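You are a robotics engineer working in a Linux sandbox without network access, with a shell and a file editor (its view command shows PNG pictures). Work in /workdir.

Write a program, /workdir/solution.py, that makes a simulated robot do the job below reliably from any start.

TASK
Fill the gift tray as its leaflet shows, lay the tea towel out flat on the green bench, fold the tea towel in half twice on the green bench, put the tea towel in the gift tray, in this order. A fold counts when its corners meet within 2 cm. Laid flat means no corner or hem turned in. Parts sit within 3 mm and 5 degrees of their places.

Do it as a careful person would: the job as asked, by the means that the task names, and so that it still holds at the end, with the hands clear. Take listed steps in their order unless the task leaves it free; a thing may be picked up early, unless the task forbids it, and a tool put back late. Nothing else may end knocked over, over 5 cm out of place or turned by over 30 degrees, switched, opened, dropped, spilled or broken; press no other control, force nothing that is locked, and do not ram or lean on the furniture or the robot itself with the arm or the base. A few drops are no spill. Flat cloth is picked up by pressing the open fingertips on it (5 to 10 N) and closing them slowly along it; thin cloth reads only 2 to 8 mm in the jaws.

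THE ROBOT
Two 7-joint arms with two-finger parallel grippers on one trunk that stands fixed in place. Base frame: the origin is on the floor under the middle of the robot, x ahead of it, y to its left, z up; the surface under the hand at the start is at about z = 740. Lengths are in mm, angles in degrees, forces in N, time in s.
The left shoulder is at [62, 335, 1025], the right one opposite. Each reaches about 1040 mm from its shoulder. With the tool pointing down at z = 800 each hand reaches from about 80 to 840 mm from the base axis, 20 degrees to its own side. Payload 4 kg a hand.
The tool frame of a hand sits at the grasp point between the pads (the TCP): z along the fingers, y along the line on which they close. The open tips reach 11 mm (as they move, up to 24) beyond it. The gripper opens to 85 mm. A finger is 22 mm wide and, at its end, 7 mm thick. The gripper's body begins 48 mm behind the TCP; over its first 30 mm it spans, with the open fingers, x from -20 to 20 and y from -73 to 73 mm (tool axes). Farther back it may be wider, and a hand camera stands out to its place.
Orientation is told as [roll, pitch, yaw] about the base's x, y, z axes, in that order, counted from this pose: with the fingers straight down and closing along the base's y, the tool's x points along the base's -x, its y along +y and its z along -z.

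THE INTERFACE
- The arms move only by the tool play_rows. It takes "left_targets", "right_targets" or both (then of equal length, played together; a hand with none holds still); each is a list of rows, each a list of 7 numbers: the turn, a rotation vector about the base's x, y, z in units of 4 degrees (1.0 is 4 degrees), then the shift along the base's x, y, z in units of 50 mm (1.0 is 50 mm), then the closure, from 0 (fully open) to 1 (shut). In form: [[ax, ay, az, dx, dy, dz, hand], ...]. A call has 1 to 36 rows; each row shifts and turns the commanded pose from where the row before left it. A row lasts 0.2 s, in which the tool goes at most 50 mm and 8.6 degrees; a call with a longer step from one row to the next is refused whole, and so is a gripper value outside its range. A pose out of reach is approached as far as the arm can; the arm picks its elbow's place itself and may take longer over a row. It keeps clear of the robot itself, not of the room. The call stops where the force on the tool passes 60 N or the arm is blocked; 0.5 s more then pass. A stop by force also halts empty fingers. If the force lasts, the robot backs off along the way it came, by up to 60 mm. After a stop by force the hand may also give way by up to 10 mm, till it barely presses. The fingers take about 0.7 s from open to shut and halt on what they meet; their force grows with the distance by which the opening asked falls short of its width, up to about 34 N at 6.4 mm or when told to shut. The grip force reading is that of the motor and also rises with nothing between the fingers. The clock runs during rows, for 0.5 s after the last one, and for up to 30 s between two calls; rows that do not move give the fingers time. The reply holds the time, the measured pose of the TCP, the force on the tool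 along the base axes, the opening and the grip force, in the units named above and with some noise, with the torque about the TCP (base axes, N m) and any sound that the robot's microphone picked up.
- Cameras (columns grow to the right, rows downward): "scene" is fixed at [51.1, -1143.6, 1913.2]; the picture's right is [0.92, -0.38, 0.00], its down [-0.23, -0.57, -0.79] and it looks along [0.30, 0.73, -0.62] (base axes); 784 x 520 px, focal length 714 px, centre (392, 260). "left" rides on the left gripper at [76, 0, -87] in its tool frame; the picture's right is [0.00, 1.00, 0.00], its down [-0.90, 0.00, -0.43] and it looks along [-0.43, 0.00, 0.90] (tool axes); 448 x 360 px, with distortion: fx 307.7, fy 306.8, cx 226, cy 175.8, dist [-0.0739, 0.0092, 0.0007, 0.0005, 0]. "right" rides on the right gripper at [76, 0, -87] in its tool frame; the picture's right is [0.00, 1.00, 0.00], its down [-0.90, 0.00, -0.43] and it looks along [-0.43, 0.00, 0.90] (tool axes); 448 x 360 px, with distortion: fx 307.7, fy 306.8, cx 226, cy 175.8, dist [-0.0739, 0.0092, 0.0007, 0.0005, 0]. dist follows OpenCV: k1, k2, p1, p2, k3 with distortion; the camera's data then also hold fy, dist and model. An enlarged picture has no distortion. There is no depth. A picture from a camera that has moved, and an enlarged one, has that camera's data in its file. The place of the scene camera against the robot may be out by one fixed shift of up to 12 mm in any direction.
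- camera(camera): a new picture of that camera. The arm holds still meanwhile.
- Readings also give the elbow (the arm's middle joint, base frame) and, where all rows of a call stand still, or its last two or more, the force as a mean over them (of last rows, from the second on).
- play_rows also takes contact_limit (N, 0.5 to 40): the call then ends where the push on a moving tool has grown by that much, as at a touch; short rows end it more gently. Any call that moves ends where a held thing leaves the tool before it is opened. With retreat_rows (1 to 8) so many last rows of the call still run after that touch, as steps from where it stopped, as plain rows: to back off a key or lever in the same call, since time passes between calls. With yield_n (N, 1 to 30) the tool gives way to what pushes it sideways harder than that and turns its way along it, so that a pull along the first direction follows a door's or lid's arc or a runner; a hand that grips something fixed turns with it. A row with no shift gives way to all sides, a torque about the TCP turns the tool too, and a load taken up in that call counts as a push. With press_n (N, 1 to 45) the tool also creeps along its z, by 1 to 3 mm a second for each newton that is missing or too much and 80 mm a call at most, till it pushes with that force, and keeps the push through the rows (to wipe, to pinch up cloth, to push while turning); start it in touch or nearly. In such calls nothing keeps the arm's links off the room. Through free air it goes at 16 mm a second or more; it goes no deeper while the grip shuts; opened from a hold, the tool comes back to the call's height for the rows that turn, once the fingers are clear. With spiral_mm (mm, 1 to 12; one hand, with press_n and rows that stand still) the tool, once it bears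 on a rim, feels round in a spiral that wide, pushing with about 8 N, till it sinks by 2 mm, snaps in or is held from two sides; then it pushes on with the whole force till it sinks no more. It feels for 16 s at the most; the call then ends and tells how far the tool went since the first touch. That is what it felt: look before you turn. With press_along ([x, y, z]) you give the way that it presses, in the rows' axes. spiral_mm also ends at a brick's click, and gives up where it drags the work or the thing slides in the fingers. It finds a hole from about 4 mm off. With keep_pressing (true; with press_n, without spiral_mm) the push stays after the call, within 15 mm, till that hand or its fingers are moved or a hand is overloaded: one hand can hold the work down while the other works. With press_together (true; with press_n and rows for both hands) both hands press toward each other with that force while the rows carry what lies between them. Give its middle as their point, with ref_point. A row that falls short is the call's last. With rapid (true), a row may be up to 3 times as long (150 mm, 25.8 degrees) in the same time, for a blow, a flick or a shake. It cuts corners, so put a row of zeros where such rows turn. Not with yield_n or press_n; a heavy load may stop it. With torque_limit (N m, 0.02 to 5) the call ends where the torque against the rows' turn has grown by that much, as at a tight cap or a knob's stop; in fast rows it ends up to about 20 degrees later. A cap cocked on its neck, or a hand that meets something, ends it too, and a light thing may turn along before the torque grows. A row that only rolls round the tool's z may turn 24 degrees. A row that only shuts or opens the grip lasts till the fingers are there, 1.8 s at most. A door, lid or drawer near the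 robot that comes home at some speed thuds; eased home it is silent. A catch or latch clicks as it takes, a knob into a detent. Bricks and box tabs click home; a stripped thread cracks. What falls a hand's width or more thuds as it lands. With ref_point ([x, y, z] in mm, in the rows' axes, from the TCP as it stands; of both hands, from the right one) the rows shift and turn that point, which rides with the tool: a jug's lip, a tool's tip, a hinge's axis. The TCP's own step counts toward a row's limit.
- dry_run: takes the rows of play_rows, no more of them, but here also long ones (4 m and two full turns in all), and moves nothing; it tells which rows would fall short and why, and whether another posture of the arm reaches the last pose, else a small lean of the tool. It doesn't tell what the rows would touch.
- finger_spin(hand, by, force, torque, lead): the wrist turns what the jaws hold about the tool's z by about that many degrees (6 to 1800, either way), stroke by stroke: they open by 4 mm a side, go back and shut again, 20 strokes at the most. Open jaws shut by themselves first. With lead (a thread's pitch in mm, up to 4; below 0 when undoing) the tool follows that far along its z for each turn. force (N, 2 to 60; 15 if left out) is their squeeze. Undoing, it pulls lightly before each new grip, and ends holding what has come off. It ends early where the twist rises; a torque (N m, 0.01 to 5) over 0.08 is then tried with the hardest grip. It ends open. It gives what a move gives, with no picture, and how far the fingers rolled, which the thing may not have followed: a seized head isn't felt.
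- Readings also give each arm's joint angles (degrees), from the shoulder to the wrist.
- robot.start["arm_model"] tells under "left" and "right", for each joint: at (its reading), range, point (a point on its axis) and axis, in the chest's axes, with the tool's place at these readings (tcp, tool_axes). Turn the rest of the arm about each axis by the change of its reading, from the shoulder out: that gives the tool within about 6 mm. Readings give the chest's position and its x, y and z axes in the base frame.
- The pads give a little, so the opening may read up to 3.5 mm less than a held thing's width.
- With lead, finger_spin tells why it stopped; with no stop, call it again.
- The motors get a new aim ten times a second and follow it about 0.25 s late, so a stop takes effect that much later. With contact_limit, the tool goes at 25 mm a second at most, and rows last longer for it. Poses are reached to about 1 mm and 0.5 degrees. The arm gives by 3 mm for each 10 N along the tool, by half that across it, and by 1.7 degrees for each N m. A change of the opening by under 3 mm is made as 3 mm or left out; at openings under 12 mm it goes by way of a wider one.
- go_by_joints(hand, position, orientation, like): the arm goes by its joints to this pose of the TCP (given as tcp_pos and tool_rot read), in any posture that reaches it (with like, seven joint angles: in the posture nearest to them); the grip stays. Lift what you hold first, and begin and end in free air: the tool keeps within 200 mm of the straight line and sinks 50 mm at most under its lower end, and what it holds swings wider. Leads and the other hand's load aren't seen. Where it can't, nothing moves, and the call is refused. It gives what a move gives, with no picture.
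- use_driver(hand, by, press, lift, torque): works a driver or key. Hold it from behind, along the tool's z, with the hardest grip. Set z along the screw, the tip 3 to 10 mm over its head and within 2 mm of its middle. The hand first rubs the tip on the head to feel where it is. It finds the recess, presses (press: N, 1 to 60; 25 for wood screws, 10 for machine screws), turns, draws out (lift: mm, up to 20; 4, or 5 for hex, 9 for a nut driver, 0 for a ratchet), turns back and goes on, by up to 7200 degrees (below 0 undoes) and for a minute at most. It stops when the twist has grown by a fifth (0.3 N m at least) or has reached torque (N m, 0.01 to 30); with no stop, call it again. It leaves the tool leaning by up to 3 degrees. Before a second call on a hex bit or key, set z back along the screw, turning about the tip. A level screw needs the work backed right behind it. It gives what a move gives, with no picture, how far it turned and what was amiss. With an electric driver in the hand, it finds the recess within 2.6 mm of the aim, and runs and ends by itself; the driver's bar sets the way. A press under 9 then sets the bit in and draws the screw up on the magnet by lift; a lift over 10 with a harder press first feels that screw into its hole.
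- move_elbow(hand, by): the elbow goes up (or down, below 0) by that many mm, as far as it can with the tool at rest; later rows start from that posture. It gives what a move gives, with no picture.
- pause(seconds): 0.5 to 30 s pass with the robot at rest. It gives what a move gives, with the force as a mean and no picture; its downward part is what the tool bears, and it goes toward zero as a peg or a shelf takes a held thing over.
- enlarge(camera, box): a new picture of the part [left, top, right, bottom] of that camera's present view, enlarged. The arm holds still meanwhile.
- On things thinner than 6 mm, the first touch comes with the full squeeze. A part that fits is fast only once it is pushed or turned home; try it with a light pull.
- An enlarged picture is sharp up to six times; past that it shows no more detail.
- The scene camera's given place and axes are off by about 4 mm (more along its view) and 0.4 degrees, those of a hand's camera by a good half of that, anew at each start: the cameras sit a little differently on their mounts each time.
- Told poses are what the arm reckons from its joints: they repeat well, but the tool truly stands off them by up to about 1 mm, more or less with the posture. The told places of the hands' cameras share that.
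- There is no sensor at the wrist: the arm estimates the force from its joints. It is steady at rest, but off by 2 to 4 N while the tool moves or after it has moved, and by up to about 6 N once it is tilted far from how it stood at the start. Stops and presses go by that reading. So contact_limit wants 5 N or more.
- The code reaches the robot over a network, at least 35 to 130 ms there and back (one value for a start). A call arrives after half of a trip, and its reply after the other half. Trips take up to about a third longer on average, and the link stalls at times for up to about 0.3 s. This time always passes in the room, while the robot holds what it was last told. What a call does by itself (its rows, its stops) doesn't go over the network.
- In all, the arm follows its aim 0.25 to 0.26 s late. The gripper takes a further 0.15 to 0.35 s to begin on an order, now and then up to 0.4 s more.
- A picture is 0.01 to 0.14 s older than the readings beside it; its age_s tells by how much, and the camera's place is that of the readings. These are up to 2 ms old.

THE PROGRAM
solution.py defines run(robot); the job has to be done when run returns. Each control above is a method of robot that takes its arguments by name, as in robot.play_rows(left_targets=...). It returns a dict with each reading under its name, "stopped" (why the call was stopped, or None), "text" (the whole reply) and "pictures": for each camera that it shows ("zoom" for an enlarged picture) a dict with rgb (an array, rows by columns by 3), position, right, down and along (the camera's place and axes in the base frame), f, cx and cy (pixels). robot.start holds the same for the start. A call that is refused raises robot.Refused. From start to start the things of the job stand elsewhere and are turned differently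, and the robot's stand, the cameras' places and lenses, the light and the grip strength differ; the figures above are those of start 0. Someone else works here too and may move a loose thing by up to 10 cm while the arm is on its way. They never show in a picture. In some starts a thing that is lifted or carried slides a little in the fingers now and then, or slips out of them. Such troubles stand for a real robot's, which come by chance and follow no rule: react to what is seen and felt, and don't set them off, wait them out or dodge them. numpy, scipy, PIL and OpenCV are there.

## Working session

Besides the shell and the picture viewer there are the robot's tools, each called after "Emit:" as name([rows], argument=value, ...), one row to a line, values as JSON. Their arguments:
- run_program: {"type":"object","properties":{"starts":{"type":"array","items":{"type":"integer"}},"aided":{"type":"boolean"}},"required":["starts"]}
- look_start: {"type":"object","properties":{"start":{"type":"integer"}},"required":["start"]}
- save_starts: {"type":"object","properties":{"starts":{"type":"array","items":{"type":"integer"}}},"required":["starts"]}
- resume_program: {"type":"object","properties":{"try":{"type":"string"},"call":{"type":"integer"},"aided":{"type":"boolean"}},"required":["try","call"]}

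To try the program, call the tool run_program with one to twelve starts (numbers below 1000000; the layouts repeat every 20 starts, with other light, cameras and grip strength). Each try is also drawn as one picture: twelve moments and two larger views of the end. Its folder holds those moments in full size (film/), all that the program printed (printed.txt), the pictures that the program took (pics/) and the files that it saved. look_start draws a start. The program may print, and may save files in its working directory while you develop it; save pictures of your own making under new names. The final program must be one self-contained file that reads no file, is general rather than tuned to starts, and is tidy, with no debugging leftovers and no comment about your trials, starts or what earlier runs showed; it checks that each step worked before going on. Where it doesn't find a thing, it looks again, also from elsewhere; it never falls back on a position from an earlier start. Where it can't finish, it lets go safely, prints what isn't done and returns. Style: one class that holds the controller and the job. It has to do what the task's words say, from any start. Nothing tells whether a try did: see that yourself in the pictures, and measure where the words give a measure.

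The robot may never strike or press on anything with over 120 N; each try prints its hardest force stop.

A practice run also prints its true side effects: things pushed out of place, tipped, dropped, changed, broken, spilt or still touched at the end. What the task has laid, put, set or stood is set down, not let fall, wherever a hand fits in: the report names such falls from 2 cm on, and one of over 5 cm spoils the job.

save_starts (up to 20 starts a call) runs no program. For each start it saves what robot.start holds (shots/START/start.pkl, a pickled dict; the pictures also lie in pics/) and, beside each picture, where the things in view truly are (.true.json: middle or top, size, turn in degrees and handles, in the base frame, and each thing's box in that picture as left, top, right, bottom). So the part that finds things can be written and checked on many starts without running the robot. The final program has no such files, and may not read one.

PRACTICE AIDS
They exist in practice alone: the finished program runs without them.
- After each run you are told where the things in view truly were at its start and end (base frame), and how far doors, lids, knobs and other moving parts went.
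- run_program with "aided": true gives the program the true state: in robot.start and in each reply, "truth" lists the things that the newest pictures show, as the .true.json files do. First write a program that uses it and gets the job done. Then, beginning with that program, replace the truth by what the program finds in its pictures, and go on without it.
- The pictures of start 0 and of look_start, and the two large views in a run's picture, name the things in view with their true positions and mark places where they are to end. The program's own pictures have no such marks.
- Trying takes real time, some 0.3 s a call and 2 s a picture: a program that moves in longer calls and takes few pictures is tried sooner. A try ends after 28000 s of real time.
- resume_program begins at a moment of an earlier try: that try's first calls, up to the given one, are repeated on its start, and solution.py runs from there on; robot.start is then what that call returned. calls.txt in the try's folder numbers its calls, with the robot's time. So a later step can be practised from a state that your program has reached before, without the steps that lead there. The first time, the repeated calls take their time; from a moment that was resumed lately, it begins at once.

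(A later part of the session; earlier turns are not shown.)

View /workdir/view/7.png

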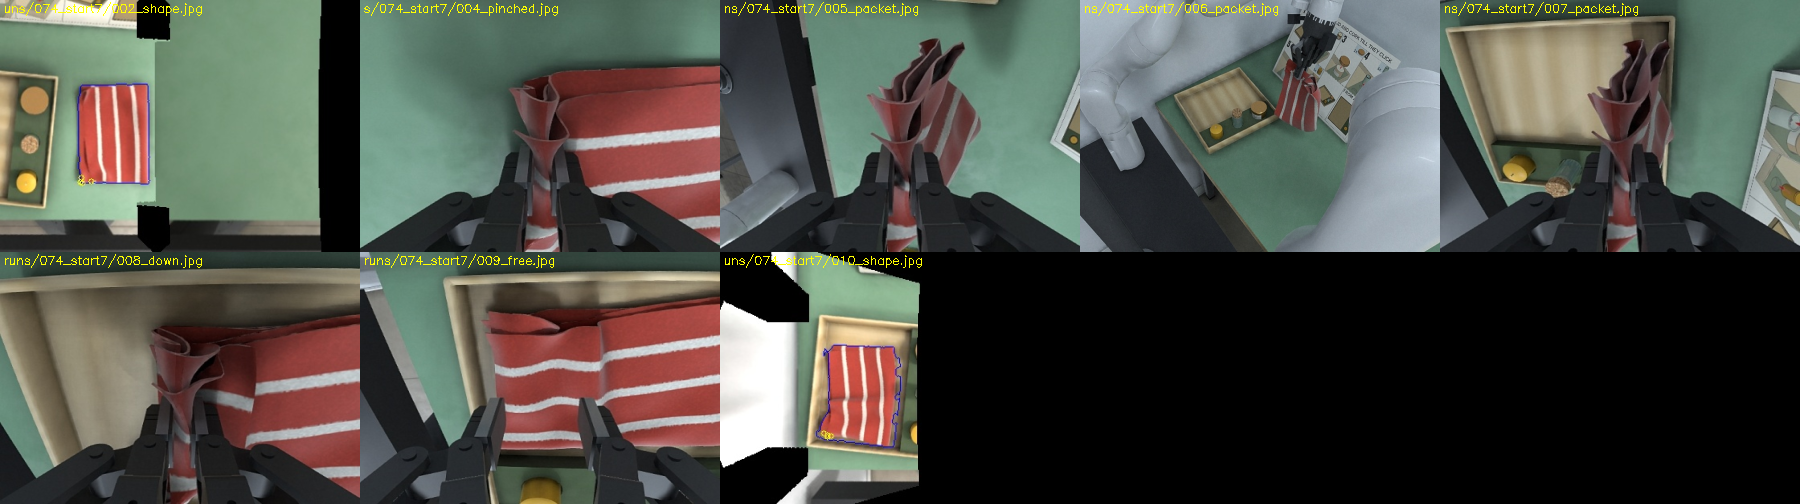

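```bash
cd /workdir && ls && wc -l dev/*.py exp/*.py | tail -60 && cat dev/70_cloth.py
```

```text
dev
exp
old
pics
runs
shots
solution.py
start0
tmp_v
tools
view
    73 dev/10_head.py
   172 dev/20_arms.py
   289 dev/30_see.py
    88 dev/40_room.py
   234 dev/50_fill.py
   134 dev/60_towel.py
   405 dev/70_cloth.py
    53 dev/base0.py
   109 dev/dbg.py
   294 dev/dbg_old.py
    13 exp/all.py
    19 exp/c1.py
    24 exp/c2.py
    36 exp/c3.py
    40 exp/c4.py
    18 exp/c5.py
    18 exp/c6.py
    33 exp/c7.py
    32 exp/d1.py
    16 exp/d2.py
    17 exp/d3.py
    18 exp/d4.py
    18 exp/d5.py
    16 exp/d6.py
    18 exp/d7.py
    21 exp/d8.py
    10 exp/d9.py
    27 exp/e1.py
    36 exp/e2.py
    33 exp/e3.py
    33 exp/f1.py
    19 exp/f2.py
    13 exp/f3.py
    20 exp/f4.py
    25 exp/f5.py
    13 exp/f6.py
    22 exp/f7.py
    15 exp/f8.py
    28 exp/f9.py
     4 exp/fill.py
    16 exp/g1.py
    21 exp/g2.py
    28 exp/g3.py
    15 exp/m1.py
    30 exp/m2.py
     7 exp/m3.py
    11 exp/m4.py
     7 exp/m5.py
     5 exp/m6.py
     1 exp/none.py
    17 exp/p1.py
    18 exp/survey.py
    36 exp/t1.py
    35 exp/t_common.py
    10 exp/towel.py
  2763 total

    # ------------------------------------------------------------------ handling cloth

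    def corner_grip(self, corner, outward, inset=INSET, width=64.0):
        """A grip across a corner, with a finger on the bench on either side of it."""
        return Grip(corner, self.unit(outward), inset, self.leftward(self.unit(outward)), width)

    def tip_grip(self, shape, tip):
        return self.corner_grip(tip, tip - self.grid[shape.mask & (np.linalg.norm(self.grid - tip, axis=-1) < 45.0)].mean(axis=0))

    def hem_grips(self, first, second, inward, inset=INSET, depth=30.0, roll=2.5):
        """Grips at the left and the right end of a hem, which gather it into a pleat between the fingers."""
        along = self.unit(first - second)
        return {hand: Grip(end, side * along, inset, inward, depth + 10.0, depth, roll) for (hand, side), end in zip(SIDE.items(), (first, second))}

    @staticmethod
    def grip_point(grip, spare=None):
        """Where the hand comes down for a grip; with the length that slips from a hem grip, the point that is held."""
        depth = grip.depth and grip.depth - (grip.width / 2 if spare is None else spare)
        return grip.corner - grip.inset * grip.outward + depth * grip.across

    def room_at(self, hand, tip, attitude, opening):
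        """The room around a hand with its fingertips at this point; none if it is out of reach."""
        position, attitude = self.pose(tip, attitude, opening)
        return self.clearance(self.obstacles(tip, towel=False), position, attitude, opening) * self.reaches(hand, position, attitude)

    def grip_attitude(self, hand, grip, turn=0.0):
        """The attitude for a grip that leaves room for the hand and for a later turn, or None; the camera is outward if it may be."""
        tip, options = self.at(self.grip_point(grip), BENCH + 6.0), [(-np.inf, None)]
        for side, tilt in itertools.product((1.0, -1.0), (0.0, 12.0, -12.0, 24.0, -24.0)):
            yaw = self.heading(grip.across) - 90.0 * side
            attitude = np.array([yaw, tilt, grip.roll * side])
            room = self.room_at(hand, tip, attitude, grip.width)
            if room > 1.0 and tip[0] > self.front + 10.0 and abs(self.free_yaw(hand, tip, yaw) + turn) < 160.0:
                options.append((min(room, 8.0) - 0.3 * abs(tilt) - 3.0 * self.direction(yaw) @ grip.outward, attitude))
        return max(options, key=lambda option: option[0])[1]

    def pinch(self, grips, turn=0.0):
        """Looks at each place from close by, presses the open fingertips down there and shuts them slowly."""
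        attitudes = {hand: self.grip_attitude(hand, grip, turn) for hand, grip in grips.items()}
        if any(attitude is None for attitude in attitudes.values()):
            raise Failed("the towel lies out of reach")

        def poses(height):
            return {hand: self.pose(self.at(self.grip_point(grip), height), attitudes[hand], grip.width) for hand, grip in grips.items()}

        self.closure.update(dict.fromkeys(grips, 0.0))
        self.move({hand: (self.at(pose[0], max(self.position(hand)[2] - 150.0, 900.0)), pose[1]) for hand, pose in poses(850.0).items()})
        self.move(poses(850.0), still=2)
        grips = {hand: self.find_corner(hand, grip) for hand, grip in grips.items()}
        self.closure.update({hand: 1.0 - grip.width / FULL_OPENING for hand, grip in grips.items()})
        self.move(poses(BENCH + 35.0), step=25.0, still=1)
        self.move(poses(BENCH + 5.0), step=12.0)
        for _ in range(4):
            if self.gather(grips):
                break
        self.debug_held('pinched', grips)  #DBG
        self.check_hold(grips)

    def gather(self, grips):
        """Shuts the fingers while they press on the bench. False if a fold that gave way cut this short."""
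        self.play({hand: [] for hand in grips}, still=4, press_n=8, press_along=[0.0, 0.0, -1.0])
        rows = {}
        for hand, grip in grips.items():
            start = min(self.opening(hand), grip.width)
            widths = np.r_[np.linspace(start, min(start, 8.0), 8)[1:], np.zeros(3)]
            creeps = -np.diff(widths, prepend=start) * (self.creep if grip.depth > 40 else 0.25 if grip.depth else 0.0)
            rows[hand] = [[0.0, 0.0, 0.0, *(creep * grip.across / 50.0), 0.0, 1.0 - width / FULL_OPENING] for creep, width in zip(creeps, widths)]
            self.closure[hand] = 1.0
        if self.play_rows(rows, press_n=8, press_along=[0.0, 0.0, -1.0])["stopped"]:
            return False
        for _ in range(3):
            loose = [hand for hand in grips if self.state[hand + "_gripper_force"] < 9.0 and self.opening(hand) > 3.5]
            if loose:
                before = [(self.opening(h), self.state[h + "_gripper_force"]) for h in loose]  #DBG
                self.play_rows({hand: [[0.0] * 6 + [1.0 - (self.opening(hand) + 4.0) / FULL_OPENING]] + [[0.0] * 6 + [1.0]] * 4 for hand in loose})
                self.note('R again', before, [(self.opening(h), self.state[h + "_gripper_force"]) for h in loose])  #DBG
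        return True

    def holds_cloth(self, hand):
        return self.closure[hand] == 1.0 and 0.5 < self.opening(hand) < 25.0 and self.state[hand + "_gripper_force"] > 1.5

    def check_hold(self, hands):
        if not all(self.holds_cloth(hand) for hand in hands):
            raise Failed("the towel is not in the fingers")

    def carry(self, goals, **options):
        """Moves the fingertips of hands that hold cloth to (point, attitude) goals."""
        poses = {hand: self.pose(np.asarray(tip, float), self.attitude(hand) if attitude is None else attitude) for hand, (tip, attitude) in goals.items()}
        for _ in range(4):
            stopped = self.move(poses, **options)["stopped"]
            self.check_hold(goals)
            if not stopped:
                return
        raise Failed("the arm is held up")

    def bar(self):
        """The line between the fingertips of the two hands: its middle, the way that it faces and its length."""
        line = (self.tip("left") - self.tip("right"))[:2]
        return (self.tip("left") + self.tip("right"))[:2] / 2, self.heading(line) - 90.0, np.linalg.norm(line)

    def sweep(self, middle, height, facing=None, span=None, lean=0.0, step=20.0, **options):
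        """Moves the two hands as if they held the ends of a bar; they lean the way that it faces."""
        for _ in range(4):
            here, faces, length = self.bar()
            turn = 0.0 if facing is None else self.wrap(facing - faces)
            starts = {hand: np.array([*here, self.tip(hand)[2], 0.0, length, *self.upright(hand)[1]]) for hand in HANDS}
            goal = np.array([*middle, height, turn, span or length, *(lean * self.direction(faces + turn))])
            change = np.max([np.abs(goal - start) for start in starts.values()], axis=0)
            count = int(np.ceil(max((np.linalg.norm(change[:3]) + change[4] / 2) / step, (change[3] + np.linalg.norm(change[5:])) / 5.0, 1.0)))
            paths = {hand: [self.pose(row[:3] + self.at(side * row[4] / 2 * self.direction(faces + row[3] + 90.0), 0.0),
                                      self.leaning(self.upright(hand)[0] + row[3], row[5:]))
                            for row in np.linspace(starts[hand], goal, count + 1)[1:]] for hand, side in SIDE.items()}
            stopped = self.play(paths, **options)["stopped"]
            self.check_hold(HANDS)
            if not stopped or "contact_limit" in options:
                return
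        raise Failed("the arms are held up")

    def hang_over_edge(self, span, drop, y):
        """Lifts the towel, pulls the held points apart and lets its end down in front of the bench."""
        middle, _, length = self.bar()
        self.sweep(middle + 0.25 * (self.spot - middle), 900.0, span=min(length, span) - 6.0, step=25.0)
        self.sweep((390.0, y), BENCH + drop + 40.0, 0.0, step=28.0)
        self.sweep((390.0, y), BENCH + drop + 40.0, 0.0, span, step=5.0, contact_limit=6)
        self.debug_held(f'stretched {self.bar()[2]:.0f}', [])  #DBG
        self.sweep((self.front - 40.0, y), BENCH + drop + 30.0, 0.0, lean=25.0, step=25.0, still=2)
        self.sweep((self.front - 40.0, y), BENCH + drop - 40.0, 0.0, lean=25.0)

    def lay_out(self, span, drop, near, lean):
        """Draws the hanging towel up over the bench's edge and lays it down, so that it begins at x = near."""
        self.hang_over_edge(span, drop, self.spot[1])
        self.sweep((self.front + 0.4 * drop, self.spot[1]), BENCH + 0.45 * drop, lean=20.0)
        self.sweep((near + drop - 35.0, self.spot[1]), BENCH + 28.0, lean=lean)
        self.sweep((near + drop, self.spot[1]), BENCH + 8.0, lean=lean, step=12.0, still=1)

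    def let_go(self, hands, way, width, steps):
        """Opens and draws the fingers off; a step is (how far onward, how far up, the share of the lean that is left)."""
        self.closure.update(dict.fromkeys(hands, 1.0 - width / FULL_OPENING))
        self.play({hand: [self.pose(self.tip(hand) + self.at(on * way, up), self.leaning(self.upright(hand)[0], share * self.upright(hand)[1]))
                          for on, up, share in steps] for hand in hands})

    def stroke_off(self, hands, way, onward=45.0):
        """Lets go of a hem and strokes it over, so that it falls onward."""
        self.let_go(hands, way, 14.0, [(0, 1, 1.0), (0, 2, 1.0), (0, 3, 1.0), (0, 4, 1.0)])
        self.let_go(hands, way, 20.0, [(part * onward, up, share) for part, up, share in (
            (0.15, 3, 0.95), (0.3, 7, 0.85), (0.55, 13, 0.75), (0.8, 23, 0.65), (1.0, 40, 0.5), (1.0, 65, 0.35))])

    def lift_off(self, hands):
        """Lets go of corners where they lie."""
        self.let_go(hands, AHEAD, 38.0, [(0, up, 1.0) for up in (0, 1, 2, 3, 12, 30, 65)])

    def smooth(self, corners, floor):
        """Strokes out to corners with the shut fingertips and presses them flat; each hand has a corner and its way outward."""
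        self.closure.update(dict.fromkeys(corners, 1.0))
        attitudes = {hand: self.leaning(self.upright(hand)[0], np.clip((370.0 - corner[0]) / 5.0, 0.0, 25.0) * AHEAD) for hand, (corner, _) in corners.items()}
        for inside, height, step in ((34.0, 60.0, 40.0), (34.0, 11.0, 20.0), (7.0, 4.0, 9.0)):
            self.move({hand: self.pose(self.at(corner - inside * way, floor + height), attitudes[hand]) for hand, (corner, way) in corners.items()}, step=step)
        self.play({hand: [] for hand in corners}, still=4, press_n=8, press_along=[0.0, 0.0, -1.0])
        self.move({hand: (self.position(hand) + 60.0 * UP, None) for hand in corners}, step=25.0)

    def set_down(self, hands, point):
        """Draws held cloth down to a point of the bench and lets go."""
        by = self.at(point, BENCH + 25.0) - np.mean([self.tip(hand) for hand in hands], axis=0)
        self.move({hand: (self.position(hand) + by, None) for hand in hands}, step=30.0)
        self.lift_off(hands)

    def free_hands(self):
        """Sets cloth that is still held down on the free part of the bench and lifts the hands."""
        hands = [hand for hand in HANDS if self.holds_cloth(hand)]
        middle = np.mean([self.tip(hand) for hand in hands or HANDS], axis=0)
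        if hands and middle[2] > BENCH + 45.0:
            if len(hands) == 1:
                self.park(self.other(hands[0]))
            by = self.at(self.spot - (50.0, 0.0) - middle[:2], 0.0)
            self.move({hand: (self.position(hand) + by, None) for hand in hands}, step=30.0)
            self.set_down(hands, self.spot + (110.0, 0.0))
        elif hands:
            self.lift_off(hands)
        self.rise(900.0)

    def park(self, hand):
        """Takes a hand out of the other's way."""
        self.go(hand, self.at(self.position(hand), max(self.position(hand)[2], 900.0)))
        self.go(hand, (420.0, 290.0, 1100.0) if hand == "left" else (380.0, -620.0, 1100.0), (-90.0 * SIDE[hand], 0.0, 0.0))

    # ------------------------------------------------------------------ the towel's steps

    def pack_towel(self):
        """Looks at the towel and does the step that its shape calls for, till it lies folded in the tray."""
        self.plan_bench()
        folds, refolds = -1, 0
        for _ in range(45):
            try:
                shape = self.view_towel()
                if folds < 0 and self.steps[-1:] == ["hem"] and self.is_folded(shape, 0, 20.0):
                    self.smooth_towel(shape)
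                    continue
                reached = next((count for count in (folds + 1, folds) if 0 <= count <= 2 and self.is_folded(shape, count)), -1)
                refolds = refolds + 1 if reached == folds else 0
                folds = reached if refolds < 4 else -1
                self.done[1:] = JOBS[1:1 + (folds > -1) + (folds > 1)]
                self.note('R STATE', self.n, round(self.state['t']), 'folds', folds, self.steps[-3:])  #DBG
                if (self.fold_first, self.fold_second, self.put_in_tray, self.spread_out)[folds](shape):
                    return
            except (Failed, self.robot.Refused) as trouble:
                print("trying again:", trouble)
                self.note('R TROUBLE', self.n, trouble)  #DBG
                self.steps.append("trouble")
                self.free_hands()
        raise Failed("the towel could not be managed")

    def spread_out(self, shape):
        """One step toward a flat towel: lays it out by a long hem if one shows, else by two opposite corners."""
        hems = self.find_hems(shape) if "diagonal" in self.steps[-14:] else []
        grips = [self.hem_grips(*hem) for hem in hems]
        grips = [pair for pair in grips if all(self.grip_attitude(hand, grip) is not None for hand, grip in pair.items())]
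        if grips:
            self.note('R way', 0, 'near' if grips[0]['left'].across[0] > 0 else 'far')  #DBG
            self.steps.append("hem")
            self.pinch(grips[self.steps[-3:].count("trouble") % len(grips)])
            self.lay_out(LENGTH - 2 * INSET, WIDTH - INSET, self.spot[0] - WIDTH / 2, 26.0)
            self.stroke_off(HANDS, AHEAD)
        else:
            self.steps.append("diagonal")
            self.take_diagonal(shape)
            self.lay_out(np.hypot(LENGTH, WIDTH) - 2 * INSET - 15.0, WIDTH - 65.0, self.spot[0] - WIDTH / 2 + 10.0, 0.0)
            self.lift_off(HANDS)

    def take_diagonal(self, shape):
        """Passes the towel from hand to hand by its trailing corner till the two hold opposite corners."""
        tips = self.best_tips(shape, self.grid[shape.mask].mean(axis=0))
        grips = [(hand, self.tip_grip(shape, tip)) for tip in tips for hand in HANDS[::-1]]
        usable = [(hand, grip) for hand, grip in grips if self.grip_attitude(hand, grip) is not None]
        if not usable:
            raise Failed("the towel lies out of reach")
        hand, grip = usable[self.steps[-6:].count("trouble") % len(usable)]
        self.park(self.other(hand))
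        for enough in (DIAGONAL_TRAIL, DIAGONAL_TRAIL, DIAGONAL_TRAIL, 240.0, 240.0):
            self.pinch({hand: grip})
            self.carry({hand: (self.at(self.tip(hand), 900.0), None)}, step=35.0)
            holder, hand, grip = hand, self.other(hand), self.trail(hand)
            self.note('R tail at', round(np.linalg.norm(grip.corner - self.tip(holder)[:2])))  #DBG
            if np.linalg.norm(grip.corner - self.tip(holder)[:2]) > enough:
                self.pinch({hand: grip})
                self.carry({hand: (self.tip(hand) + (0.0, 25.0 * SIDE[holder], 130.0), None)}, step=30.0)
                return
            self.set_down([holder], self.tip(holder)[:2] + (100.0, -60.0 * SIDE[holder]))
            self.park(holder)
        raise Failed("no two opposite corners were found")

    def trail(self, hand):
        """Lets the towel hang from one hand and drags its lowest corner along the bench. Gives the grip for that corner."""
        side, other = SIDE[hand], self.other(hand)
        start, end = (self.zone[0] + 85.0, self.zone[1] - 25.0) if hand == "left" else (self.zone[1] - 85.0, self.zone[0] + 15.0)
        start, end = np.array([self.spot[0] - 20.0, start]), np.array([self.spot[0] - 10.0, end])
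        reach, yaw = SHOULDER[hand][:2] - start, -90.0 * side
        lean = np.clip(0.15 * (np.linalg.norm(reach) - 480.0), 12.0, 50.0)
        self.carry({hand: (self.at(self.spot, 1200.0), self.leaning(yaw, 25.0 * self.unit(reach)))}, step=40.0)
        self.carry({hand: (self.at(start, 1255.0), self.leaning(yaw, lean * self.unit(reach)))}, step=30.0, still=3)
        self.carry({hand: (self.at(end, 1000.0), (yaw, 0.0, 0.0))}, step=26.0)
        self.closure[other] = 0.0
        self.go(other, (450.0, end[1] - 400.0 * side, 1080.0), (-yaw, 8.0, 0.0), still=2)
        shape = self.shape_of([self.picture(other)])
        tips = [tip for tip in self.best_tips(shape, end) if (end[1] - tip[1]) * side > 60.0] if shape else []
        grips = [grip for grip in (self.tip_grip(shape, tip) for tip in tips) if self.grip_attitude(other, grip) is not None]
        if not grips:
            raise Failed("the towel's end does not lie on the bench")
        return grips[0]

    def smooth_towel(self, shape):
        """Presses the four corners of the spread towel flat."""
        self.steps.append("smooth")
        self.note('R STATE', self.n, round(self.state['t']), 'folds', 's', self.steps[-3:])  #DBG
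        a, b, c, d = self.squared(shape)
        for left, right, end in ((a, d, -shape.ahead), (b, c, shape.ahead)):
            self.smooth({"left": (left, self.unit(end + shape.left)), "right": (right, self.unit(end - shape.left))}, BENCH + LAYER)

    def fold_first(self, shape):
        """Hangs the towel from its left hem, lays the lower half out away from the robot and the upper half back on it."""
        self.steps.append("fold")
        a, b, _, _ = self.squared(shape)
        self.pinch(self.side_grips(b, a, -1.0, 1), 115.0 - self.heading(b - a))
        span, half = self.bar()[2], LENGTH / 2 - 14.0
        near, y = self.spot[0] - 115.0, min(self.zone[1] - WIDTH / 2 - 45.0, -20.0)
        self.hang_over_edge(span, LENGTH / 2 + half, y)
        self.sweep((self.front + 0.25 * LENGTH, y), BENCH + half + 0.15 * LENGTH, lean=12.0)
        self.sweep((near + 0.6 * LENGTH, y), BENCH + half + 12.0)
        self.sweep((near + LENGTH / 2 - 0.15 * half, y), BENCH + 0.9 * half)
        self.sweep((near + LENGTH / 2 - 0.5 * half, y), BENCH + 0.6 * half, still=2)
        self.meet(np.array([near, y + WIDTH / 2]), np.array([near, y - WIDTH / 2]), 1, 0.0)
        self.open_pleat(-self.direction(self.bar()[1]), 30.0)
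        self.debug_held('free', HANDS)  #DBG
        self.smooth({hand: (self.tip(hand)[:2] + (5.0, 14.0 * side), self.unit((-1.0, side))) for hand, side in SIDE.items()}, BENCH + 2 * LAYER)

    def fold_second(self, shape):
        """Takes both layers of the right side and turns them over on to the left side."""
        self.steps.append("fold")
        a, b, c, d = self.squared(shape)
        self.pinch(self.side_grips(c, d, 1.0, 2))
        start = self.bar()[0]
        way = a + b - 2 * start
        way *= 0.5 - 18.0 / np.linalg.norm(way / 2)
        for part, height, lean in ((0.08, 0.2, 0.0), (0.25, 0.38, -5.0), (0.5, 0.46, -13.0), (0.72, 0.38, -13.0)):
            self.sweep(start + part * way, BENCH + 8.0 + height * np.linalg.norm(way), lean=lean, step=14.0)
        self.settle(*HANDS)
        self.meet(b, a, 2, -26.0)
        way = -self.direction(self.bar()[1])
        self.let_go(HANDS, way, 16.0, [(0, 1, 1.0), (0, 2, 1.0), (0, 2, 1.0), (0, 2, 1.0)])
        self.let_go(HANDS, way, 22.0, [(8, 1, 0.85), (16, 1, 0.65), (24, 1, 0.45), (32, 1, 0.25), (40, 0, 0.1)])
        self.debug_held('down stroked', HANDS)  #DBG
        self.play({hand: [] for hand in HANDS}, still=4, press_n=8, press_along=[0.0, 0.0, -1.0])
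        self.debug_held('down pressed', HANDS)  #DBG
        self.move({hand: (self.position(hand) + 60.0 * UP, None) for hand in HANDS}, step=20.0)
        self.debug_held('free', HANDS)  #DBG

    def side_grips(self, first, second, side, layers):
        """Grips for the ends of a side, with the cloth to the left (1) or the right (-1) of the way from the second to the first."""
        grips = self.hem_grips(first, second, side * self.leftward(self.unit(first - second)), 14.0, 10.0 + 20.0 * layers, 2.0 + 0.5 * layers)
        return {**grips, "left": grips["left"]._replace(inset=6.0 + 8.0 * layers)}

    def meet(self, first, second, layers, lean):
        """Brings the held side down on the side that lies on the bench, whose corners are sought anew on the way."""
        span, floor = self.bar()[2], BENCH + 4 * layers * LAYER - 1.0
        for reach, inside, height in ((70.0, 35.0, 45.0), (25.0, 0.0, 0.0)):
            first, second = (self.find_corner(hand, mate, reach).corner for hand, mate in self.side_grips(first, second, -1.0, layers).items())
            left, right = (self.grip_point(mate, 15.0) for mate in self.side_grips(first, second, -1.0, layers).values())
            facing = self.heading(left - right) - 90.0
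            self.sweep((left + right) / 2 + inside / layers * self.direction(facing), floor + height, facing,
                       min(np.linalg.norm(left - right), span), lean, 11.0, still=2)
        self.debug_held(f'down mates {first.round()} {second.round()}', HANDS)  #DBG

    def open_pleat(self, way, depth):
        """Opens both hands with the inner fingers at rest, so that the hem unfolds onward, and lifts them."""
        start = min(self.opening(hand) for hand in HANDS)
        widths = np.linspace(start, depth + 10.0, 7)
        rows = [[0.0, 0.0, 0.0, *(more / 2 * way / 50.0), (self.tip_length(width) - self.tip_length(width - more)) / 50.0, 1.0 - width / FULL_OPENING]
                for more, width in zip(np.diff(widths), widths[1:])]
        self.closure.update(dict.fromkeys(HANDS, rows[-1][-1]))
        self.play_rows(dict.fromkeys(HANDS, rows[:1] + [[0.0] * 6 + rows[0][-1:]] + rows[1:]))
        self.move({hand: (self.position(hand) + 65.0 * UP, None) for hand in HANDS}, step=22.0)

    def put_in_tray(self, shape):
        """Takes the packet across the corner in which all four lie, and lays it down in the free room like a card."""
        self.steps.append("tray")
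        grip = self.corner_grip(self.squared(shape)[3], -shape.left - shape.ahead, 25.0, FULL_OPENING)
        along = self.direction(self.tray[2] + 90.0)
        along *= np.sign(along[0])
        across = self.leftward(along)
        turn = self.wrap(self.heading(along - across) - self.heading(grip.outward))
        self.park("right")
        self.pinch({"left": grip}, turn - 70.0)
        length, yaw = np.hypot(LENGTH, WIDTH) / 2 - grip.inset, self.upright("left")[0] + turn
        end = self.tray_point(COMPARTMENT[0]) + (LENGTH / 4 - 18.0) * along - (WIDTH / 4 - 24.0) * across
        way, held = self.unit(LENGTH * along - WIDTH * across), self.tip("left")[:2]

        def on_arc(foot, outward, angle, floor):
            return self.at(foot + (length - 10.0) * np.cos(np.radians(angle)) * outward, floor + (length - 10.0) * np.sin(np.radians(angle)))

        foot = held - length * grip.outward
        for angle in (30.0, 65.0):
            self.carry({"left": (on_arc(foot, grip.outward, angle, BENCH), None)}, step=22.0)
        self.carry({"left": (self.at(held - 0.7 * length * grip.outward, BENCH + length + 105.0), None)}, step=25.0)
        self.debug_held('packet', ['left'])  #DBG
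        foot, lean = end - length * way, 8.0 * along - 22.0 * across
        self.carry({"left": (self.at(foot + 100.0 * way, BENCH + length + 105.0), self.leaning(yaw, lean))}, step=25.0)
        self.raise_elbow()
        self.carry({"left": (self.at(foot + 25.0 * way, BENCH + length + 45.0), None)}, step=20.0, still=3)
        for angle, share in ((84.0, 1.0), (60.0, 1.0), (35.0, 0.6), (15.0, 0.2)):
            self.carry({"left": (on_arc(foot, way, angle, BENCH + TRAY_FLOOR), self.leaning(yaw, share * lean))}, step=18.0)
        self.carry({"left": (self.at(end, BENCH + TRAY_FLOOR + 6.0), (yaw, 0.0, 0.0))}, step=12.0, still=1)
        self.debug_held('down', ['left'])  #DBG
        self.lift_off(["left"])
        self.debug_held('free', ['left'])  #DBG
        return self.lies_in_tray()

    def lies_in_tray(self):
        middle = self.tray_point(COMPARTMENT[0])
        self.closure["left"] = 0.0
        self.go("left", self.at(middle + (0.0, -10.0), 1000.0), (90.0, 0.0, 0.0), still=2)
        shape = self.shape_of([self.picture("left")], BENCH + 10.0)
        if shape is None:
            return False
        inside = (np.abs(self.in_tray_frame(self.grid[shape.mask]) - COMPARTMENT[0]) < np.array(COMPARTMENT[1]) / 2 + 12.0).all(axis=1)
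        area = shape.mask.sum() * CELL ** 2 / (LENGTH * WIDTH / 4)
        self.note('R in tray', round(inside.mean(), 3), round(area, 2))  #DBG
        return inside.mean() > 0.9 and 0.75 < area < 1.2

    # ------------------------------------------------------------------ the job

    def run(self):
        try:
            self.fill_tray()
            self.done.append(JOBS[0])
            self.pack_towel()
            self.done = list(JOBS)
        except (Failed, self.robot.Refused) as trouble:
            print("stopped:", trouble)
        try:
            self.free_hands()
            self.rise(1000.0)
        except self.robot.Refused as trouble:
            print("the hands could not be cleared:", trouble)
        undone = [job for job in JOBS if job not in self.done]
        print("not done: " + "; ".join(undone) if undone else "all done")
```

```bash
cd /workdir && cat dev/60_towel.py
```

```text
    # ------------------------------------------------------------------ seeing the towel

    def plan_bench(self):
        """Finds the free stretch of the bench and the place on it where the towel is folded."""
        x, y = self.grid[:, 0, 0], self.grid[0, :, 1]
        free = self.largest((self.heights[(x > self.front) & (x < 580)] == BENCH).all(axis=0) & (y > -470) & (y < 240))
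        self.zone = y[free].min(), y[free].max()
        if self.zone[1] - self.zone[0] < LENGTH + 50.0:
            raise Failed("there is no room for the towel on the bench")
        middle = np.clip(-135.0, self.zone[0] + LENGTH / 2 + 50.0, self.zone[1] - LENGTH / 2 - 60.0)
        self.back = x[np.argmax((self.heights[:, np.abs(y - middle) < LENGTH / 2 + 10.0] > BENCH).any(axis=1) & (x > 580) | (x > 700))]
        self.spot = np.array([max(min(self.back - 200.0, 455.0), self.front + 25.0 + WIDTH / 2), middle])
        self.note('R zone', np.array(self.zone), self.spot, self.back)  #DBG

    def view_towel(self):
        """Looks down on the towel with both hands, and over the whole bench if it is not wholly in view."""
        self.rise(900.0)
        self.closure = dict.fromkeys(HANDS, 0.0)
        pictures = []
        for x, apart in ((450.0, 190.0), (370.0, 260.0)):
            self.move({hand: ((x, self.spot[1] + 70.0 * (self.steps[-1:] == ["fold"]) + apart * side, 1120.0), (-90.0 * side, 8.0, 0.0)) for hand, side in SIDE.items()}, still=2)
            pictures += [self.picture(hand) for hand in HANDS]
            shape = self.shape_of(pictures, whole=True)
            if shape is not None:
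                return shape
        shape = self.shape_of(pictures + self.survey())
        if shape is None:
            raise Failed("the tea towel was not found")
        return shape

    def shape_of(self, pictures, height=BENCH + 3.0, whole=False):
        tints, seen = self.from_above(pictures, height)
        mask = ndimage.binary_fill_holes(self.towel_mask(tints, seen))
        self.debug_shape(pictures, tints, seen, mask)  #DBG
        if not mask.any() or whole and (ndimage.binary_dilation(mask) & ~seen).sum() > 10:
            return None
        mask = self.largest(ndimage.binary_erosion(mask, self.disc(CELL)) | self.is_red(tints) & mask)
        points = self.grid[mask & ~ndimage.binary_erosion(mask)]
        box = cv2.boxPoints(cv2.minAreaRect(points.astype(np.float32)))
        left = max((self.unit(side) for side in box - np.roll(box, 1, axis=0)), key=lambda way: way[1])
        ahead = -self.leftward(left)
        corners = np.array([self.extreme(points, way) for way in (left - ahead, left + ahead, ahead - left, -left - ahead)])
        slopes = np.stack(np.gradient(cv2.GaussianBlur(tints[..., 0], (0, 0), 0.7)), -1)
        return Shape(mask, points, slopes * ndimage.binary_erosion(mask, self.disc(6))[..., None], corners, left, ahead)

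    def extreme(self, points, way):
        """Where the points reach farthest in a direction."""
        way = self.unit(way)
        reach = points @ way
        point = points[reach > reach.max() - 2.0].mean(axis=0)
        return point + (reach.max() - point @ way) * way

    def squared(self, shape):
        """The corners in which straight lines along the outline's sides meet; a curled tip does not shift them."""
        corners = shape.corners.copy()
        for ends in ([0, 1], [1, 2], [2, 3], [3, 0]):
            first, second = shape.corners[ends]
            side = second - first
            normal = self.leftward(self.unit(side))
            along, off = (shape.points - first) @ side / (side @ side), (shape.points - first) @ normal
            keep = (np.abs(along - 0.5) < 0.4) & (np.abs(off) < 25.0)
            if keep.sum() > 10:
                corners[ends] += np.outer(np.polyval(np.polyfit(along[keep], off[keep], 1), [0.0, 1.0]), normal)
        return corners

    def stripes_along(self, shape, region, way):
        """The share of the pattern in a region that runs in this direction."""
        slopes = shape.stripes[region]
        return ((slopes @ self.leftward(way)) ** 2).sum() / ((slopes ** 2).sum() + 1e-3)

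    def corner_angle(self, shape, point, radius=24.0):
        return 360.0 * shape.mask[np.linalg.norm(self.grid - point, axis=-1) < radius].mean()

    def is_folded(self, shape, folds, slack=0.0):
        """Whether the towel lies as a clean rectangle of the size that it has after so many folds.

        A turned hem makes the outline smaller, a layer that lies off the others makes it larger.
        """
        least, most, blunt = OUTLINES[folds]
        a, b, c, d = shape.corners
        if np.abs(np.linalg.norm([[a - d, b - a], [b - c, c - d]], axis=-1) - least).max() > 70.0:
            return False
        a, b, c, d = corners = self.squared(shape)
        sides = np.linalg.norm([[a - d, b - a], [b - c, c - d]], axis=-1)
        gaps = np.linalg.norm(corners - shape.corners, axis=1)
        filled = shape.mask.sum() * CELL ** 2 / cv2.contourArea(corners.astype(np.float32))
        way = shape.ahead if folds else shape.left
        stripes = [self.stripes_along(shape, np.linalg.norm(self.grid - corner, axis=-1) < 75.0, way) for corner in corners]
        self.note('R folded?', folds, sides.ravel().round(), 'gaps', gaps.round(), round(filled, 3), np.array(stripes).round(2).tolist())  #DBG
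        return bool((sides > least).all() and (sides < most).all() and gaps.max() < blunt + slack and 0.96 < filled < 1.05 and min(stripes) > 0.8)

    def tips_of(self, shape):
        hull = cv2.convexHull(shape.points.astype(np.float32))
        return cv2.approxPolyDP(hull, 7.0, True)[:, 0].astype(float)

    def best_tips(self, shape, point):
        """The outline's tips, those first that are far from a point and as sharp as a corner."""
        return sorted(self.tips_of(shape), key=lambda tip: 1.5 * max(self.corner_angle(shape, tip) - 100.0, 0.0) - np.linalg.norm(tip - point))

    def find_hems(self, shape):
        """The long hems that lie uppermost, the best first: each as its left and right end and the way into the cloth."""
        tips, middle, options = self.tips_of(shape), self.grid[shape.mask].mean(axis=0), []
        for first, second in itertools.permutations(tips, 2):
            length, along = np.linalg.norm(first - second), self.unit(first - second)
            if along[1] > 0.3 and LENGTH - 90 < length < LENGTH + 20:
                inward = self.leftward(along) * np.sign(self.leftward(along) @ (middle - first))
                depth, way = (self.grid - second) @ inward, (self.grid - second) @ along
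                band = (depth > 10) & (depth < 70) & (way > 30) & (way < length - 30)
                covered, striped = shape.mask[band].mean(), self.stripes_along(shape, band, along)
                clear_end = max(self.stripes_along(shape, band & part, along) for part in (way < 130, way > length - 130))
                blunt = sum(max(self.corner_angle(shape, end) - 100.0, 0.0) for end in (first, second))
                self.note('hem?', first, second, round(length), round(covered, 2), round(striped, 2), round(clear_end, 2), round(blunt), round(depth[shape.mask].max()))  #DBG
                if covered > 0.7 and (striped > 0.7 or clear_end > 0.85 and blunt < 30.0) and depth[shape.mask].max() > 0.65 * WIDTH:
                    merit = striped - abs(length - LENGTH) / 150 - blunt / 200 + 0.25 * inward[0]
                    options.append((merit, (first, second, inward)))
        return [hem for _, hem in sorted(options, key=lambda option: -option[0])]

    def find_corner(self, hand, grip, reach=35.0):
        """The grip with its corner seen anew from close by; on a hem it is where the lines of the two edges meet."""
        picture = self.picture(hand)
        grid = grip.corner + np.stack(np.mgrid[-120:121, -120:121], -1)
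        tints, seen = self.from_above([picture], BENCH + 3.0, grid)
        mask = self.towel_mask(tints, seen, 1.0, 200.0) & (np.linalg.norm(grid - grip.corner, axis=-1) < reach + 20.0)
        points = grid[ndimage.binary_erosion(mask) | self.is_red(tints) & mask] - grip.corner
        shift = self.extreme(points, grip.outward) if len(points) else np.full(2, np.inf)
        if grip.depth and len(points):
            depth, out = points @ grip.across, points @ grip.outward
            end = out[depth < depth.min() + 32.0].max()
            shift = end * grip.outward + depth[np.abs(end - out - 30.0) < 20.0].min(initial=99.0) * grip.across
        self.debug_corner(picture, grip.corner, grip.corner + shift if len(points) else None)  #DBG
        if np.linalg.norm(shift) > reach:
            raise Failed("the towel was moved")
        return grip._replace(corner=grip.corner + shift)
```

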